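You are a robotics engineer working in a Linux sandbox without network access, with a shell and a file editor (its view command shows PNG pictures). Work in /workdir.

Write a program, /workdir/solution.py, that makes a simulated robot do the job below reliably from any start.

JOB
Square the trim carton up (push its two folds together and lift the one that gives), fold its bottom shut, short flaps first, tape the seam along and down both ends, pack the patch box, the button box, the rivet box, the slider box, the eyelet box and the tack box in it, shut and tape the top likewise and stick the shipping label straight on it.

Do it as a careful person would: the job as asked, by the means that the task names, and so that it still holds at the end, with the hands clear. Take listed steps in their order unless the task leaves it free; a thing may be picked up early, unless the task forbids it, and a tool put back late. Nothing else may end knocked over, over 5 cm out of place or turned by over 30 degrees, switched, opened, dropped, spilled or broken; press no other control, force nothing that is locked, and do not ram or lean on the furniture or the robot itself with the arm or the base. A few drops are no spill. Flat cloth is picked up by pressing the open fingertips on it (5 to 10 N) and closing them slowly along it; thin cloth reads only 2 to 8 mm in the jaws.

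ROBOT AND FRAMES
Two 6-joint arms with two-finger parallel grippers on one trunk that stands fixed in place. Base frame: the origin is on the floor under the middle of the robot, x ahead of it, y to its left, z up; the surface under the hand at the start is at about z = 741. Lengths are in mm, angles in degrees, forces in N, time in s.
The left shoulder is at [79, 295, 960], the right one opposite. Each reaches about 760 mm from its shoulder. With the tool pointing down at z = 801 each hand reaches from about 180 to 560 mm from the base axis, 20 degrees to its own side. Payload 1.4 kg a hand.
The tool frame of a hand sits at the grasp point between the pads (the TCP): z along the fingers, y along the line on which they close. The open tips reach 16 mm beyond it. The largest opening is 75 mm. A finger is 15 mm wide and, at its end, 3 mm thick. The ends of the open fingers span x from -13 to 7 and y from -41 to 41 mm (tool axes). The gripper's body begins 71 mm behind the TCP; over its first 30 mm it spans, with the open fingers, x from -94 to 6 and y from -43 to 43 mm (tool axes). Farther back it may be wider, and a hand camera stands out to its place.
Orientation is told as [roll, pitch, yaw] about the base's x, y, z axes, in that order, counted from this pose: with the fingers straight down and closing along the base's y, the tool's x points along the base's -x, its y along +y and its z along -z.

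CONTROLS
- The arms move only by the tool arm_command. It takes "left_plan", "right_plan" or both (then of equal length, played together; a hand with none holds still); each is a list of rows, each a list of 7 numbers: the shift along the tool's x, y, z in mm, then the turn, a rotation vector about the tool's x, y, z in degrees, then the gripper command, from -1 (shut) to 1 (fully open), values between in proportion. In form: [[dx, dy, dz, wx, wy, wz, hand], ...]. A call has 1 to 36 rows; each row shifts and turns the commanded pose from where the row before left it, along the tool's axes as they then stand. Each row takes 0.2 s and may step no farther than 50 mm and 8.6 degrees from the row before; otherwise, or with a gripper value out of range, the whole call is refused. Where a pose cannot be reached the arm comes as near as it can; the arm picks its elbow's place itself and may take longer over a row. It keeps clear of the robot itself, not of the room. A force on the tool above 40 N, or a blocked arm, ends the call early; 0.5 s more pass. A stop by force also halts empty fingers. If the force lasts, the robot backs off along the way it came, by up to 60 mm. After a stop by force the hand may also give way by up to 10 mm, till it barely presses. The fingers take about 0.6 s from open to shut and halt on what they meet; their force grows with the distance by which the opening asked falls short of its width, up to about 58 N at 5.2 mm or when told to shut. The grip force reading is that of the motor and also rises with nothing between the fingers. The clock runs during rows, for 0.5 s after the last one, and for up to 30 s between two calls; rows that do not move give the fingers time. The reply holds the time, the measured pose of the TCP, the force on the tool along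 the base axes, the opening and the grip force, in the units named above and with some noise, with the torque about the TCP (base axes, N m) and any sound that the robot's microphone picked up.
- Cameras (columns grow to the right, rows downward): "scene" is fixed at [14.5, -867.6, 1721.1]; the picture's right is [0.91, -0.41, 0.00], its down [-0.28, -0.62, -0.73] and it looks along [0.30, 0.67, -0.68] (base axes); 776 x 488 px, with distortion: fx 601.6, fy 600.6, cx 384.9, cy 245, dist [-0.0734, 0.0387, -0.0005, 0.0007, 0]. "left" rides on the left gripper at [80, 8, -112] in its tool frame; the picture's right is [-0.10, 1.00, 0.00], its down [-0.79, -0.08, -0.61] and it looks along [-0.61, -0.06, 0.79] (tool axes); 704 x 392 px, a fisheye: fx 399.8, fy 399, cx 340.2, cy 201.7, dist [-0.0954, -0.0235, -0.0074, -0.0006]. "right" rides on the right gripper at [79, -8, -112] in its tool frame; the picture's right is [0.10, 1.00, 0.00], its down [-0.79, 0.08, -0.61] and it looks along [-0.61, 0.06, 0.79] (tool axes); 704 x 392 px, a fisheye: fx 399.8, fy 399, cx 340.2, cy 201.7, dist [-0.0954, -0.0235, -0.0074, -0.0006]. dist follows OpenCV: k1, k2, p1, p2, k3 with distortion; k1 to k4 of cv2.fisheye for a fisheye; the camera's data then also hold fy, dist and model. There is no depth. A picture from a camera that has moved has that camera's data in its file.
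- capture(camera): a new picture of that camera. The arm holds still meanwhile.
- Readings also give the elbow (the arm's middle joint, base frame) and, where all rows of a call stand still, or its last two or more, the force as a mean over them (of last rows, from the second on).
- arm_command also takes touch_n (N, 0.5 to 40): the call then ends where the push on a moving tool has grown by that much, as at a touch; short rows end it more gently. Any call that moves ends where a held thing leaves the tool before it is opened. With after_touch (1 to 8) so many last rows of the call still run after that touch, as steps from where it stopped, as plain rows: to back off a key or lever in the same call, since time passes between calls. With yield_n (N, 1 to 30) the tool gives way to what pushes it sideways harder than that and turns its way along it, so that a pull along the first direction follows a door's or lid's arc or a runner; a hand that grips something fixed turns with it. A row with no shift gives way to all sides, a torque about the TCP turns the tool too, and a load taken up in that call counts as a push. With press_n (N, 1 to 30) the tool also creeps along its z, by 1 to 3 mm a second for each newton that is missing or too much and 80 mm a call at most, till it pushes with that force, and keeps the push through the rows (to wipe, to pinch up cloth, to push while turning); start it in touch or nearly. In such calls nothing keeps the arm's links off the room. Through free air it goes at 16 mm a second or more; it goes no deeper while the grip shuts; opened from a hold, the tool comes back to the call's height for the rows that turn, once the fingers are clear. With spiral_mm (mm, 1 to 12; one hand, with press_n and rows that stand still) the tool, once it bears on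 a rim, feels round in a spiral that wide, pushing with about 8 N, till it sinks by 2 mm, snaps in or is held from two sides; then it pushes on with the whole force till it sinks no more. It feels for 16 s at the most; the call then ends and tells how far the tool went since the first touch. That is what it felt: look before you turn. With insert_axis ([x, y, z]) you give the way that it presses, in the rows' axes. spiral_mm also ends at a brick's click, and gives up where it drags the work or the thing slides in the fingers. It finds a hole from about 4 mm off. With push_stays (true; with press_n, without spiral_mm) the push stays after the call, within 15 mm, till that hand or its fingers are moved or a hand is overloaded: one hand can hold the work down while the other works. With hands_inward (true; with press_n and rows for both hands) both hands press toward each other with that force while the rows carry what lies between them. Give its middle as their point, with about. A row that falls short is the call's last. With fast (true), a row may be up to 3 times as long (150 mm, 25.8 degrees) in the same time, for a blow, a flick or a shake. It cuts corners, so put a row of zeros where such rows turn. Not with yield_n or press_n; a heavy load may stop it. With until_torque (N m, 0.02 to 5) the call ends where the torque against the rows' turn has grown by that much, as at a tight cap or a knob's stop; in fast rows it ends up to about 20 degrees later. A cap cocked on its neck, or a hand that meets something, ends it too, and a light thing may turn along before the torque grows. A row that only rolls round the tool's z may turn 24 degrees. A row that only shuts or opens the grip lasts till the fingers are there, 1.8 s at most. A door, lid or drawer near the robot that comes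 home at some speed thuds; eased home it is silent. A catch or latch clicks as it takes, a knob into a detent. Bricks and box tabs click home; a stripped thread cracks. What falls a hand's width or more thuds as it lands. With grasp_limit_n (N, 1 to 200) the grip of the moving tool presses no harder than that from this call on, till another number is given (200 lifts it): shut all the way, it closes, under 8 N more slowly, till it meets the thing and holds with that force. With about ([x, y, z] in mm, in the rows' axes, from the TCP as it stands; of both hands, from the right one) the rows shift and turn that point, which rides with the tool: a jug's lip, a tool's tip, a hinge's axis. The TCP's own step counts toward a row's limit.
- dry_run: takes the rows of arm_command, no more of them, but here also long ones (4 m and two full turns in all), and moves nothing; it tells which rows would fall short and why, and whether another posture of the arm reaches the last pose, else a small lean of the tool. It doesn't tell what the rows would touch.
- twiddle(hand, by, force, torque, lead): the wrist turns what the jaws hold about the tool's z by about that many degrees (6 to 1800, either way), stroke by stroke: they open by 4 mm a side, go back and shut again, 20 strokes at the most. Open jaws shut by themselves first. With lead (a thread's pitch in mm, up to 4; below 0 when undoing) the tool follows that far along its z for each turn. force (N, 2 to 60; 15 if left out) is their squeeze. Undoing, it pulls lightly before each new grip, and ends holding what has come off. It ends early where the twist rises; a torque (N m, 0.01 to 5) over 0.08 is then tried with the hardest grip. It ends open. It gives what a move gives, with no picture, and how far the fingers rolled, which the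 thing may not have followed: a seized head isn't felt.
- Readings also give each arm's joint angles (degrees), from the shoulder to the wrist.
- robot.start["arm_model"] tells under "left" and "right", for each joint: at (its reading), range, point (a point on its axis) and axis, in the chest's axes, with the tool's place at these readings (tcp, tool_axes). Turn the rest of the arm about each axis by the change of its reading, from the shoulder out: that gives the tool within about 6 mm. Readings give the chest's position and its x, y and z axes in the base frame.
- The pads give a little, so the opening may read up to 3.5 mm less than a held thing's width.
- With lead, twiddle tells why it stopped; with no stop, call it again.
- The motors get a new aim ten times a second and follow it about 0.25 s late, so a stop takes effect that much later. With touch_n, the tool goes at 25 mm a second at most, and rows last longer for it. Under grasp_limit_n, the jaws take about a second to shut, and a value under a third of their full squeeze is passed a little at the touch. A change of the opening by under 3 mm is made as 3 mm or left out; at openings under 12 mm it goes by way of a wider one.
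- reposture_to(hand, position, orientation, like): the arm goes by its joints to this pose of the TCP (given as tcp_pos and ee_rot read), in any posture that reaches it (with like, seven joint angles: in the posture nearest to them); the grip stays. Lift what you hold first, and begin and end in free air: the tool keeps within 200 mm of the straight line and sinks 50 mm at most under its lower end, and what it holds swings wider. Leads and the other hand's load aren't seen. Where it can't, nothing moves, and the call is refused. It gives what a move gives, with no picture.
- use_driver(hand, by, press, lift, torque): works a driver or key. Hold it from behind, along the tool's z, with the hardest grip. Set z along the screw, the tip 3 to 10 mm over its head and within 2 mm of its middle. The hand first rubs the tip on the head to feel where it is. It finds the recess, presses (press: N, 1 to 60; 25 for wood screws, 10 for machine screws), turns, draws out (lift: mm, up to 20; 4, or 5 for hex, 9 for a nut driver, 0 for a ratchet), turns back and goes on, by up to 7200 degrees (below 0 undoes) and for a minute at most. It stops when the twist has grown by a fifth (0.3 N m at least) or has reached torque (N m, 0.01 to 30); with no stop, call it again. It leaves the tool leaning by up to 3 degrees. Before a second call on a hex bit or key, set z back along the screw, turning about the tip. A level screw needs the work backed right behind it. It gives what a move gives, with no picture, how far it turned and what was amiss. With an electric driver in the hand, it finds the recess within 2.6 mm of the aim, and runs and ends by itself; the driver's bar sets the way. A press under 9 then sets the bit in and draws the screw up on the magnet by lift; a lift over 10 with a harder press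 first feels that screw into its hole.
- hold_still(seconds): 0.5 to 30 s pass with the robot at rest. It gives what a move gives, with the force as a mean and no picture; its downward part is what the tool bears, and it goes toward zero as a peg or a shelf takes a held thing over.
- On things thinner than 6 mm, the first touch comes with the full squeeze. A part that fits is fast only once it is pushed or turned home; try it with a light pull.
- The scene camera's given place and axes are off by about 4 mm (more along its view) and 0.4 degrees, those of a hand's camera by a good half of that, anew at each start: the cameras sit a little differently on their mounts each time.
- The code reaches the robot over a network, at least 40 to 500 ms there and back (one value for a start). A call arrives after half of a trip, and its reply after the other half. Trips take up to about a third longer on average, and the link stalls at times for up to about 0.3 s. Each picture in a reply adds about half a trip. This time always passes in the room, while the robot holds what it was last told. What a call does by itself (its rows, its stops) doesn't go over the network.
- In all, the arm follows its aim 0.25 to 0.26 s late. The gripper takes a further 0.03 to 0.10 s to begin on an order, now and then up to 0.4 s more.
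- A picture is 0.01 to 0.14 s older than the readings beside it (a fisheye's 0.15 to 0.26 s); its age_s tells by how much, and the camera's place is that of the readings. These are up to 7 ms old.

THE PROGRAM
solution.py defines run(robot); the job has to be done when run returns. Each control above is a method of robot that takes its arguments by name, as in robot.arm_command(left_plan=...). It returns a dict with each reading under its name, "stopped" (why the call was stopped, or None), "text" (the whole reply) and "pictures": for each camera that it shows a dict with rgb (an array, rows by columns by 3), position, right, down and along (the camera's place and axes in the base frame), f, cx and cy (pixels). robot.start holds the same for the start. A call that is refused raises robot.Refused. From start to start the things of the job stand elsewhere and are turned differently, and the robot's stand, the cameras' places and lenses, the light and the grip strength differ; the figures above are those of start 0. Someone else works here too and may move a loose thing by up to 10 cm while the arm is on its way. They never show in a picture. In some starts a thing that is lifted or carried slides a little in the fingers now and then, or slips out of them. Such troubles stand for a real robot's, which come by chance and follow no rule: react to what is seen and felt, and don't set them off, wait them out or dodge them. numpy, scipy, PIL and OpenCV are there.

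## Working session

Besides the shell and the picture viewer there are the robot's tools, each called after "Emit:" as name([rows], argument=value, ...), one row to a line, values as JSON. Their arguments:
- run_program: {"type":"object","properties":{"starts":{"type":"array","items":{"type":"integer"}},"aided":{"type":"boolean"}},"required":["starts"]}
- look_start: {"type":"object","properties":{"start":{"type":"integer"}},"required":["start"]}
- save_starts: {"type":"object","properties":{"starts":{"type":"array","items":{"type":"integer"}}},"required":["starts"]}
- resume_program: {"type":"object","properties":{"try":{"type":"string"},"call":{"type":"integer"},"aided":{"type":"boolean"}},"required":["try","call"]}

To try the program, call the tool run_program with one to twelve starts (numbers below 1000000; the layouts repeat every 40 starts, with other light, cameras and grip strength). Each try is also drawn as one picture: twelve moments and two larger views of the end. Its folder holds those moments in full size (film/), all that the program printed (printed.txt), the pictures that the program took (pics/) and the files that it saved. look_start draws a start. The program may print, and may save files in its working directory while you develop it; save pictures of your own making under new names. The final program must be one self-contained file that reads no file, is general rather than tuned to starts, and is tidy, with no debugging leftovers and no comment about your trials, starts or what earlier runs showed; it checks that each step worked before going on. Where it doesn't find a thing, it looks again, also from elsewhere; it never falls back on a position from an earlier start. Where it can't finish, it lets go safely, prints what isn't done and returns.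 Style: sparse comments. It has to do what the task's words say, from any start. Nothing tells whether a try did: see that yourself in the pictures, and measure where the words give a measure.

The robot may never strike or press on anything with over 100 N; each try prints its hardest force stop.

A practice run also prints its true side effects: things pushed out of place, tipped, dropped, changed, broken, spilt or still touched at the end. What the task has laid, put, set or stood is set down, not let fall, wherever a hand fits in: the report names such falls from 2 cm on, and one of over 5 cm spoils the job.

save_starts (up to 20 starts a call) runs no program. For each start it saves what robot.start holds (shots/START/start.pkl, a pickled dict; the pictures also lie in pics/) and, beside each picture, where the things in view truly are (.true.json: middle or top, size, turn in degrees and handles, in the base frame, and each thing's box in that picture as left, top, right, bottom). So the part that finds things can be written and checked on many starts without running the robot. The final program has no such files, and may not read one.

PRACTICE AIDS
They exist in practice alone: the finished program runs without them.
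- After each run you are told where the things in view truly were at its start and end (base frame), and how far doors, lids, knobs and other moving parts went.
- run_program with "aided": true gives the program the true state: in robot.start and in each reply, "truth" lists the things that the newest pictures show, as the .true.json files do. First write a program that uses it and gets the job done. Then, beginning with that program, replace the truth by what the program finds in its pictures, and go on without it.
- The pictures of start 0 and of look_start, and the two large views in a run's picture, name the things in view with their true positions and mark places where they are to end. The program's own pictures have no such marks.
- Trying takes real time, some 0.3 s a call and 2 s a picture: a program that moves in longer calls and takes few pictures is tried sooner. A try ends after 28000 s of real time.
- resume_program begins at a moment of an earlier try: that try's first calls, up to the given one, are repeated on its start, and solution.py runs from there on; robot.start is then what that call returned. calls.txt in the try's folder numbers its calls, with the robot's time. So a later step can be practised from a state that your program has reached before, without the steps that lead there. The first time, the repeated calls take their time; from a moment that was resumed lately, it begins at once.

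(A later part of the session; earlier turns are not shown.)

```bash
cd /workdir/tmp && python3 - <<'E'
from ed import *
f='src/f_job.py'
sub(f,'''WATCH, ASIDE = V(*LOOKS[-1][0]), V(-25, -5, 92, 70, 90, 0)
''','''WATCH, ASIDE = (V(*LOOKS[-1][0]), V(15, -25, 80, 78, 95, -50)), V(-25, -5, 92, 70, 90, 0)
GUN = "tape gun"
''')
between(f,'class Job:','    # ------------------------------------------------------------ squaring and moving','''class Job:
    def __init__(self, robot):
        self.arms = Arms(robot)
        self.carton = self.table = self.label = self.gun = self.gun_home = self.gun_held = None
        self.boxes, self.taken_at = {}, {}
        self.handled, self.loose, self.taped = None, (), False

    # ------------------------------------------------------------ looking

    def survey(self):
        arms, views = self.arms, []
        arms.room.update(unknown=[block((500, 0, 760), (350, 700, 75))], leaflet=[block((760, 0, 860), (140, 400, 140))])
        for left, right in LOOKS:
            arms.travel(left=V(*left), right=V(*right), grip=OPEN, still=2, margin=20)
            views += [arms.picture(s) for s in SIDES]
        arms.correct(fit_errors(arms.nominal, views))
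        arms.gain = {s: white_balance([view for view in views if view.side == s]) for s in SIDES}
        for view in views:
            view.gain, (view.p, view.R) = arms.gain[view.side], camera_pose(arms.nominal[view.side], view, arms.error[view.side])
        note("survey", keep=("survey", views))
        self.table = Table(views)
        arms.room["leaflet"] = [find_leaflet(views) or arms.room["leaflet"][0]]
        self.label = self.look_for("label", partial(find_label, table=self.table), "right", views)
        arms.room["feeder"] = [feeder_block(self.label)]
        self.look_for_gun(views)
        for name in BOXES:
            self.look_for_box(name, views)
        self.expect(self.look_for("carton", find_flat_carton, "right", views))
        del arms.room["unknown"]
        note("found", self, check=views)

    def look_for(self, name, find, first, views=()):
        """Finds a thing in some pictures, or else in more that one hand and then the other takes of the table."""
        views = list(views)
        found = views and find(views)
        for s in (first, OTHER[first]):
            if not found:
                self.park(OTHER[s])
                for joints in SEARCH:
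                    self.arms.travel(grip=OPEN, still=2, **{s: V(*joints)})
                    views.append(self.arms.picture(s))
                note("search %s" % name, keep=("search", views, name))
                found = find(views)
        if not found:
            raise Failed("the %s is not to be seen" % name)
        return found

    def expect(self, carton):
        self.carton = carton
        self.arms.room["carton"] = carton.panels()

    def watch(self, looks=1):
        """Looks at the carton from above and takes over where and how it stands."""
        views = []
        for k, joints in enumerate(WATCH):
            self.arms.travel(grip=OPEN, still=2, left=joints, right=joints)
            views += [self.arms.picture(s) for s in SIDES]
            carton = k + 1 >= looks and fit_carton(views, self.carton, self.loose)
            if carton:
                break
        carton = carton or fit_carton(views, self.carton, self.loose, wide=True)
        note("watch", keep=("carton", views, self.carton, self.loose), found=carton)
        if not carton:
            raise Failed("the carton is not to be seen")
        self.expect(carton)
        return carton

    def park(self, s):
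        if np.abs(self.arms.aim(s) - PARK).max() > 5:
            self.arms.travel(**{s: PARK})

    def let_go(self):
        """Puts back what the hands hold, opens them and draws back those that are down among the things."""
        arms = self.arms
        if self.carton:
            self.expect(self.carton)
        for s in sorted(SIDES, key=lambda s: arms.holds[s] is not None):
            if arms.holds[s] is not None:
                with suppress(Failed):
                    arms.go(step=15, **{s: raised(arms.pose(s), 70)})
                with suppress(Failed):
                    arms.travel(speed=0.7, **{s: raised(self.taken_at[s], 45)})
                    arms.go(step=12, **{s: raised(self.taken_at[s], 2)})
            arms.release(s)
            if arms.clearance({side: arms.aim(side) for side in SIDES}, [s]) < 15 or arms.point(s, TIP)[2] < TABLE + 90:
                arms.go(rows=3, **{s: (*arms.pose(s), max(arms.grip[s], opening(arms.width(s) + 15)))})
                ways = back(arms.pose(s), 55), raised(arms.pose(s), 55)
                arms.go(step=15, **{s: next((way for way in ways if arms.solve(s, *way) is not None), arms.pose(s))})

    def recover(self):
        """After a mishap: frees the hands, and looks again at the carton and at what was being handled."""
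        self.let_go()
        if "unknown" in self.arms.room:
            return
        self.watch(2 if self.loose else 1)
        if self.handled == GUN:
            self.look_for_gun()
        elif self.handled:
            self.look_for_box(self.handled)
        self.handled = None

''')
sub(f,'''        places = [(x, y) for x in range(400, 309, -15) for y in range(-140, -49, 15) if self.table.holds(V((x - 70, y)))]
''','''        places = [(x, y) for x in range(400, 309, -15) for y in range(-140, -49, 15) if x == 400 or x - 70 > self.table.near]
''')
between(f,'    def square_up(self):','    def clamp(self','''    def square_up(self):
        for _ in range(6):
            if self.carton.shear > 78:
                return
            if self.carton.shear < 30:
                self.centre_flat_carton()
                self.open_up()
            else:
                self.overbend()
            self.watch()
        raise Failed("the carton does not stay square")

''')
between(f,'    def bring(self, place, R):','    # ------------------------------------------------------------ folding','''    def bring(self, place, R, within=20, askew=6):
        """Carries the carton to a place between both hands; at a steep slant they take it by its long walls."""
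        for _ in range(4):
            if self.carton.near(place, R, within, askew):
                return
            room, clamp = self.clamp(0, place, R)
            if room < 8 and self.carton.yaw > 43:
                room, clamp = self.clamp(1, place, R) if R[1, 0] < cos(30) else self.clamp(1, (420, -25), upright(38))
            if room < -4:
                break
            self.carry(clamp)
        raise Failed("the hands cannot carry the carton from where it is")

    def roll_over(self, *stages):
        """Tips the carton away from the robot, from one place and tilt of its worked end to the next."""
        for place, tilt in stages:
            if tilt > math.degrees(math.atan2(self.carton.end[0], self.carton.end[2])) % 360 - 45 or self.carton.end[2] > 0.5:
                self.bring(place, turn(EY, tilt) @ upright(0))

    def stand_on_its_top(self):
        if self.carton.end[2] < 0.5:
            self.bring((430, -15), lying(0))
        self.bring((380, -10), upright(0), 30, 10)

    def turn_over(self):
        """Two quarter turns away from the robot."""
        self.loose = ()
        if self.carton.end[2] > 0.5:
            self.bring((435, 0), upright(0))
        if self.carton.end[2] > -0.5:
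            self.bring((415, 0), turn(EY, 90) @ upright(0))
        self.bring((380, 15), turn(EY, 180) @ upright(0), 30, 10)
        self.expect(self.carton.other_end())

    def slide(self, place, yaw):
        """Slides the open carton by a long flap; tells whether the hand gets at it."""
        arms, carton = self.arms, self.carton
        way = [carton.rested(carton.centre[:2] * (1 - f) + V(*place) * f, upright(carton.yaw * (1 - f) + yaw * f)) for f in np.linspace(0, 1, 9)]
        with arms.supposing(opening(45), "carton"):
            if abs(carton.flaps[2]) > 12 or arms.ease("left", [back(nip(carton), 75), *map(nip, way)]) < 2:
                return False
        arms.travel(left=back(nip(carton), 75), right=ASIDE, grip=opening(45))
        arms.go(left=nip(carton), step=20)
        arms.jaws("left", SHUT, grasp_limit_n=200)
        arms.room["carton"] = []
        arms.go(left=[nip(c) for c in way[1:]], step=15)
        arms.reach("left", nip(way[-1]), 2, tolerance=4)
        arms.jaws("left", opening(45))
        arms.go(left=back(arms.cmd["left"], 80))
        self.expect(way[-1])
        self.watch()
        return True

    def settle(self, place, yaw, within, askew):
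        """Sees to it that the standing carton is at a place."""
        for _ in range(3):
            if self.carton.near(place, upright(yaw), within, askew) or not self.slide(place, yaw):
                break
        self.bring(place, upright(yaw), within, askew)

''')
between(f,'    def roll_over(self','    def stand_on_its_top','')
between(f,'    def fold_short_flaps(self):',None,'''    def fold_short_flaps(self):
        self.settle((385, 10), -3, 40, 16)
        self.loose, self.taped = (1, 3), False
        self.fold((1, 3), ((28, 14), (28, 14)), SHORT_FOLD, ((120, 60, 26, 70), (90, 61, 30, 75), (60, 64, 38, 75), (30, 120, 50, 75)))
        self.carton.flaps[[1, 3]] = 95
        self.expect(self.carton)
        if self.watch(2).flaps[[1, 3]].min() < 83:
            raise Failed("a short flap springs back")

    def taping_place(self):
        """At this slant both arms have room, and the gun passes the label's feeder."""
        return (412, max(-52, footprint(self.arms.room["feeder"])[:, 1].max() + 155)), 52

    def fold_long_flaps(self):
        self.loose = (0, 2)
        self.settle(*self.taping_place(), 14, 3.5)
        self.fold((0, 2), ((42, 39), (12, 3)), LONG_FOLD, ((70, 64, 35, 75), (45, 68, 42, 75), (25, 125, 42, 75)))
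        self.carton.flaps[[0, 2]] = 50
        self.expect(self.carton)
        if self.watch(2).flaps[[0, 2]].min() < 40:
            raise Failed("a long flap springs back")
''')
s=open('/workdir/'+f).read().replace('del arms.room["carton"]','arms.room["carton"] = []'); open('/workdir/'+f,'w').write(s)

f='src/g_tape.py'
between(f,'    def look_for_gun(self):','    def gun_room','''    def look_for_gun(self, views=()):
        self.gun = self.look_for(GUN, partial(find_gun, table=self.table), "right", views)
        self.arms.room["gun"] = gun_blocks(*self.gun)

    def see_gun(self, guess):
        view = self.arms.picture("right")
        gun = fit_gun(view, guess)
        note("gun", keep=("gun", [view], guess), found=gun)
        if gun is None:
            raise Failed("the tape gun is not where it was")
        self.gun, self.arms.room["gun"] = gun, gun_blocks(*gun)

''')
between(f,'    def take_gun(self','    def hold_flaps','''    def take_gun(self, flip):
        arms, self.handled = self.arms, GUN
        arms.travel(right=back(gun_grip(self.gun, flip), 90), grip=opening(60), still=2)
        self.see_gun(self.gun)
        gun, pose = self.gun, gun_grip(self.gun, flip)
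        arms.reach("right", back(pose, 35), 2, 20)
        self.see_gun(gun)
        if abs((self.gun[0] - gun[0]) @ gun[1][:, 1]) > 8 or norm(self.gun[0] - gun[0]) > 20:
            raise Failed("the tape gun has been moved")
        arms.room["gun"] = []
        arms.reach("right", pose, 2)
        if not 18 < arms.jaws("right", SHUT, grasp_limit_n=200) < 25:
            raise Failed("the tape gun is not in the fingers")
        self.gun, self.gun_home, self.gun_held, self.taken_at["right"] = gun, self.gun_home or gun, in_hand(pose, *gun), pose
        arms.holds["right"], arms.load["right"] = arms.width("right"), gun_spheres(self.gun_held)
        arms.weight["right"] = 4.4, self.gun_held[0] + self.gun_held[1] @ V(45, 15, 0)
        arms.go(right=raised(pose, 40), step=15)

    def put_gun(self, gun):
        arms = self.arms
        pose = holding(self.gun_held, *gun)
        arms.travel(right=raised(pose, 40), speed=0.7)
        arms.go(right=raised(pose, 3), step=12)
        arms.release("right")
        arms.go(right=pose, rows=4)
        arms.jaws("right", opening(60))
        arms.go(right=[back(pose, 90)] * 3)
        self.see_gun(gun)
        self.handled = None

    def regrip_spot(self):
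        feeder, aside = self.arms.room["feeder"], self.taping_place()[0][1]
        spots = itertools.product(range(270, 411, 20), range(-680, -419, 20), range(15, 76, 10))
        for x, y, yaw in sorted(spots, key=lambda spot: abs(spot[0] - 330) + abs(spot[1] + 470 - aside) / 2 + abs(spot[2] - 45)):
            gun = V(x, y, GUN_HEIGHT) + rz(yaw) @ EX * 35, rz(yaw)
            blocks = gun_blocks(*gun)
            if (self.table.holds(footprint(blocks[1:]), -8) and footprint(blocks)[:, 1].max() < aside - 225
                    and min(distance(footprint(blocks), feeder), distance(footprint(feeder), blocks)) > 22
                    and min(self.gun_room(flip, gun) for flip in (1, -1)) > 8):
                return gun
        raise Failed("there is no room to regrip the tape gun")

    def move_gun(self, goal, within):
        for _ in range(3):
            if self.gun_home and norm(self.gun[0] - goal[0]) < within and self.gun[1][:, 0] @ goal[1][:, 0] > cos(10):
                return
            self.take_gun(max((1, -1), key=lambda flip: min(self.gun_room(flip, self.gun, goal), 8)))
            self.put_gun(goal)
        raise Failed("the tape gun does not stay where it is put")

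    def ready_gun(self):
        """Lays the gun down turned, so that it can be taken in the grip for taping."""
        self.move_gun(self.regrip_spot(), 20)

    def return_gun(self):
        self.move_gun(self.gun_home, 24)

''')
sub(f,'del arms.room["carton"]','arms.room["carton"] = []')
between(f,'    def tape(self):',None,'''    def tape(self):
        if not self.taped or self.carton.flaps[[0, 2]].min() < 80:
            if self.gun_room(-1, self.gun) < 4:
                self.ready_gun()
            if self.carton.flaps[[0, 2]].min() < 40:
                self.fold_long_flaps()
            self.settle(*self.taping_place(), 22, 6)
            rest = self.gun
            self.take_gun(-1)
            plan = Taping(self.arms, self.carton, self.gun_held)
            self.hold_flaps(plan)
            self.run_tape(plan)
            self.taped = plan.cut
            self.put_gun(rest)
        if self.watch().flaps[[0, 2]].min() < 80 or not self.taped:
            raise Failed("the tape does not hold the flaps")
        self.carton.flaps[[0, 2]], self.loose = 90, ()

''')
sub('src/d_see.py','''    def holds(self, points):
        return bool(self.under(points, -8).all())''','''    def holds(self, points, margin=8):
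        return bool(self.under(points, -margin).all())''')

f='src/h_boxes.py'
between(f,'    def packing_grip(','    def plan_shift','''    def mind_boxes(self, but=None):
        self.arms.room["boxes"] = [box for name, box in self.boxes.items() if name != but]

    def look_for_box(self, name, views=()):
        """A box that shows only inside the open carton has fallen in and counts as packed."""
        room, is_open = self.arms.room, self.carton and self.carton.end[2] > 0.5
        others = room["leaflet"] + room["feeder"] + room["gun"] + ([self.carton.body(), *self.carton.panels()] if is_open else [])

        def find(pictures):
            box = find_box(pictures, name, self.table, others, tipped=not views)
            return box or is_open and len(pictures) > len(SEARCH) and in_carton(pictures, name, self.carton)

        self.boxes.pop(name, None)
        self.mind_boxes()
        box = self.look_for(name, find, "left", views)
        note("%s found" % name, found=box)
        if isinstance(box, tuple):
            self.boxes[name] = box
        self.mind_boxes()

    def see_box(self, s, name, guess, others=()):
        """Takes over where a box lies, from close by, and also some others if they show well."""
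        view = self.arms.picture(s)
        box = fit_box(view, name, guess)
        note(name, keep=("box", [view], name, guess), found=box)
        if box is None:
            raise Failed("the %s is not where it was" % name)
        self.boxes[name] = box
        for other in others:
            if showing([view], self.boxes[other][0], faces(box)):
                seen = fit_box(view, other, self.boxes[other], 0.45)
                self.boxes[other] = seen if seen and (seen[2] == self.boxes[other][2]).all() else self.boxes[other]
                note(other, found=self.boxes[other])
        return box

    def grasp(self, s, name, how):
        """Shuts a hand on a box; returns the box's pose in the hand."""
        arms, box, self.handled = self.arms, self.boxes[name], name
        self.mind_boxes()
        self.park(OTHER[s])
        arms.travel(grip=OPEN, still=2, **{s: back(box_grip(box, *how), 85)})
        for others, ahead in ((self.neighbours([name]), 30), ((), 0)):
            guess, box = box, self.see_box(s, name, box, others)
            self.mind_boxes(name)
            pose = box_grip(box, *how)
            if (box[2] != guess[2]).any() or norm((box[0] - guess[0])[:2]) > 10 + ahead / 2 or arms.ease(s, [pose, back(pose, 30)]) < 0:
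                raise Failed("the %s lies otherwise than planned for" % name)
            arms.reach(s, back(pose, ahead), 3 if ahead else 1, 15 + ahead / 6)
        arms.jaws(s, SHUT, grasp_limit_n=14)
        width = arms.jaws(s, SHUT)
        if not -5 < width - 2 * box[2][how[0]] < 3 + abs(how[3]) / 3:
            raise Failed("the %s is not in the fingers" % name)
        centre, R = in_hand(arms.pose(s), box[0], box[1])
        arms.holds[s], self.taken_at[s] = width - abs(how[3]) / 3, pose
        note("grasped %s %s w %.1f" % (name, how, width))
        return centre * V(1, 0, 1), R

    def pick(self, s, name, how):
        arms, held, half = self.arms, self.grasp(s, name, how), self.boxes[name][2]
        arms.load[s] = np.array([[*held[0] + held[1] @ ((half - 14) * V(i, j, -1)), 16] for i in (1, -1) for j in (1, -1)])
        arms.go(step=20, **{s: raised(arms.cmd[s], 50)})
        return held

    def leave_box(self, s, name, goal):
        arms = self.arms
        arms.release(s)
        arms.jaws(s, OPEN)
        arms.go(**{s: [back(arms.cmd[s], 70)] * 3})
        self.see_box(s, name, goal)
        self.mind_boxes()
        self.handled = None

    def packing_grip(self, box):
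        return self.arms.easiest("left", [(how, approach(box_grip(box, *how))) for how in ((1, 1, 0, 0, -10), (1, -1, 0, 0, -10))])

    def lay_flat(self, name):
        """Rolls a box that has tipped over back onto a broad side; tells whether a hand has room for that."""
        arms, box = self.arms, self.boxes[name]
        self.mind_boxes(name)
        for s, flip in itertools.product(SIDES, (1, -1)):
            way, goal = box_roll(box, flip)
            with arms.supposing(OPEN):
                room = arms.ease(s, [back(way[0], 85), *way, back(way[-1], 70)])
            if room > 5 and self.table.holds(footprint([goal])) and distance(footprint([goal]), arms.room["boxes"] + arms.room["carton"]) > 8:
                self.grasp(s, name, (0, flip, 40, 0))
                way, goal = box_roll(self.boxes[name], flip)
                arms.go(step=10, **{s: way[1:]})
                self.leave_box(s, name, goal)
                return True
        return False

''')
sub(f,'goals = [box_at(name, *spot, yaw) for','goals = [box_at(box, spot, yaw) for')
sub(f,'''if axis or not twist or BOXES[name][0] < 60]
        grips.sort(key=lambda how: 2 * (how[0] == 0 and BOXES[name][0] > 60) + (how[2] > 45))''','''if axis or not twist or box[2][0] < 30]
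        grips.sort(key=lambda how: 2 * (how[0] == 0 and box[2][0] > 30) + (how[2] > 45))''')
between(f,'    def shift_one(','    def clear_work_area','''    def shift_one(self, names, keep_free):
        """Moves the first of these boxes that can be moved; tells whether there was one."""
        for name in names:
            with self.arms.supposing(OPEN):
                plan = self.plan_shift(name, keep_free)
            if plan:
                s, how, goal = plan
                pose = holding(self.pick(s, name, how), *goal[:2])
                self.arms.travel(**{s: raised(pose, 50)})
                self.arms.reach(s, raised(pose, -2), step=20)
                self.leave_box(s, name, goal)
                return True
        return False

    def neighbours(self, names):
        return [other for other, box in self.boxes.items() if other not in names
                and min(norm(box[0] - self.boxes[name][0]) for name in names) < 150]

''')
between(f,'    def pack(self, name):','        side, height, roll = SLOTS','''    def pack(self, name):
        self.settle((392, 35), -15, 16, 5)
        for _ in range(6):
            if name not in self.boxes:
                return
            self.mind_boxes(name)
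            tipped = self.boxes[name][2][2] > BOXES[name][2] / 2
            with self.arms.supposing(OPEN):
                room, how = self.packing_grip(self.boxes[name])
            if room > 6 and not tipped:
                self.put_in(name, self.pick("left", name, how))
            elif not (tipped and self.lay_flat(name) or self.shift_one([name] + self.neighbours([name]), lambda spot: spot[1] < 250)):
                break
        raise Failed("the %s cannot be reached" % name)

    def put_in(self, name, held):
        arms, carton = self.arms, self.carton
''')
between(f,'        note("packed", self, cams=("left",))',None,'''        view = arms.picture("left")
        note("packed", self, keep=("packed", [view], name, carton))
        arms.go(left=way[0])
        if not in_carton([view], name, carton):
            raise Failed("the %s is not in the carton" % name)
        del self.boxes[name]
        self.handled = None
        if not self.boxes:
            self.watch()

''')

f='src/i_label.py'
open('/workdir/'+f,'w').write('''    # ------------------------------------------------------------ the label

    def take_label(self):
        """Peels the label off the feeder; returns how far the fingers are turned from its short side."""
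        arms = self.arms

        def way(side):
            return [label_grip(self.label, side, 25, off, up) for off, up in ((45, 10), (25, 0), (0, 0), (6, 14), (30, 50))]

        arms.room["feeder"] = [feeder_block(self.label, 0)]
        arms.jaws("right", opening(28))
        side = arms.easiest("right", [(side, way(side)) for side in (0, 10, 20, -10, 30)], 14)[1]
        if side is None:
            raise Failed("the label is out of reach")
        arms.travel(right=way(side)[0], still=2)
        view = arms.picture("right")
        label = fit_label(view, self.label, feeder=True)
        note("label", keep=("label", [view], self.label), found=label)
        if label is None:
            self.label = self.look_for("label", partial(find_label, table=self.table), "right")
            raise Failed("the label is not where it was")
        self.label = label
        arms.reach("right", way(side)[1], 3)
        arms.reach("right", way(side)[2], 2)
        for grip in (opening(16), opening(10), opening(4)):
            arms.jaws("right", grip)
        arms.jaws("right", SHUT, grasp_limit_n=200)
        arms.go(right=way(side)[3:], step=6)
        arms.room["feeder"] = [feeder_block(self.label)]
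        return side

    def label_spot(self):
        """Across a long flap, clear of its edge."""
        carton = self.carton
        return carton.top() + carton.across * 40, np.column_stack([-carton.seam, -carton.across, EZ])

    def fingertip(self, label, u, v, up, force=0):
        """The command that puts the shut left hand over a point of the label."""
        at = (label[0] + label[1] @ V(u, v, 0) - self.carton.top()) @ self.carton.R
        pose, tip = fingertips_astride(self.carton, at[0], 0, up, -at[1])
        return self.arms.bend("left", pose, -EZ * force, tip)

    def see_label(self):
        spot = self.label_spot()
        self.arms.travel(left=back(self.fingertip(spot, -9, 0, 0), 75), grip=SHUT, still=2)
        view = self.arms.picture("left")
        label = fit_label(view, spot)
        note("label", keep=("label", [view], spot), found=label)
        return label

    def lay_label(self):
        """The right hand lays the label on the carton, and slips out from under it while the left holds it down."""
        self.bring((420, 0), upright(-15))
        arms, spot = self.arms, self.label_spot()
        if self.label_tried and self.see_label():
            return
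        side, self.label_tried = self.take_label(), True
        arms.travel(right=label_grip(spot, side, 35, -6, 50))
        arms.reach("right", label_grip(spot, side, 35, -6, 28), 3)
        arms.go(right=[label_grip(spot, side, 35, -5, 14), arms.bend("right", label_grip(spot, side, 35, -2, 3), -EZ * 3, TIP)], step=4)
        finger = partial(self.fingertip, self.see_label() or spot, -9, 0)
        arms.reach("left", finger(14), 2)
        arms.go(left=[finger(0, 7)] * 3, step=4)
        arms.go(right=(*label_grip(spot, side, 35, -2, 6), opening(6)), rows=4)
        arms.go(right=[label_grip(spot, side, 35, off, up) for off, up in ((12, 7), (30, 10))], step=4)
        arms.go(right=label_grip(spot, side, 35, 60, 60), left=finger(14), step=12)
        arms.go(left=back(finger(0), 75))
        if not self.see_label():
            raise Failed("the label is not on the carton")

    def press_label(self):
        arms, label = self.arms, self.see_label()
        if label:
            finger = partial(self.fingertip, label)
            arms.reach("left", finger(-13, 0, 14), 2)
            for v in (0, 15, 30, -15, -30):
                arms.go(left=[finger(u, v, *how) for u in (-13, 0, 13) for how in ((12,), (0, 6), (0, 6), (12,))], step=9)
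            arms.go(left=back(finger(0, 0, 12), 60))
            label = self.see_label()
        self.watch()
        if not label or abs(label[1][:, 0] @ self.carton.across) > sin(10):
            raise Failed("the label does not lie straight on the carton")
''')
sub('src/f_job.py','self.handled, self.loose, self.taped = None, (), False','self.handled, self.loose, self.taped, self.label_tried = None, (), False, False')
open('/workdir/src/z_run.py','w').write('''

def steps(job):
    def shut(end):
        return [("fold the short %s flaps" % end, job.fold_short_flaps), ("fold the long %s flaps" % end, job.fold_long_flaps),
                ("tape the %s" % end, job.tape)]

    return [("look the table over", job.survey), ("make room for the carton", job.make_room), ("square the carton up", job.square_up),
            ("stand it bottom up", job.stand_on_its_top), ("get the tape gun ready", job.ready_gun), *shut("bottom"),
            ("turn the carton over", job.turn_over), *(("pack the %s" % name, partial(job.pack, name)) for name in BOXES), *shut("top"),
            ("put the tape gun back", job.return_gun), ("lay the label on", job.lay_label), ("press the label down", job.press_label)]


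def carry_out(job, step, tries=7):
    """Returns what went wrong last, if the step did not work in the end."""
    trouble = None
    for _ in range(tries):
        try:
            if trouble:
                job.recover()
            step()
            return None
        except (Failed, job.arms.robot.Refused) as error:
            trouble = str(error)
            note("TROUBLE", error=error)
    return trouble


def run(robot):
    job = Job(robot)
    todo = steps(job)
    for k, (what, step) in enumerate(todo):
        trouble = carry_out(job, step)
        if trouble:
            with suppress(Failed, robot.Refused):
                job.let_go()
                job.arms.travel(left=WATCH[0], right=WATCH[0], grip=OPEN)
            print("Could not %s: %s." % (what, trouble))
            print("Not done: %s." % ", ".join(what for what, _ in todo[k:]))
            return
    print("The carton is packed, taped and labelled.")
''')
E
python3 -c "import lib"
```

```text
(no output)
```

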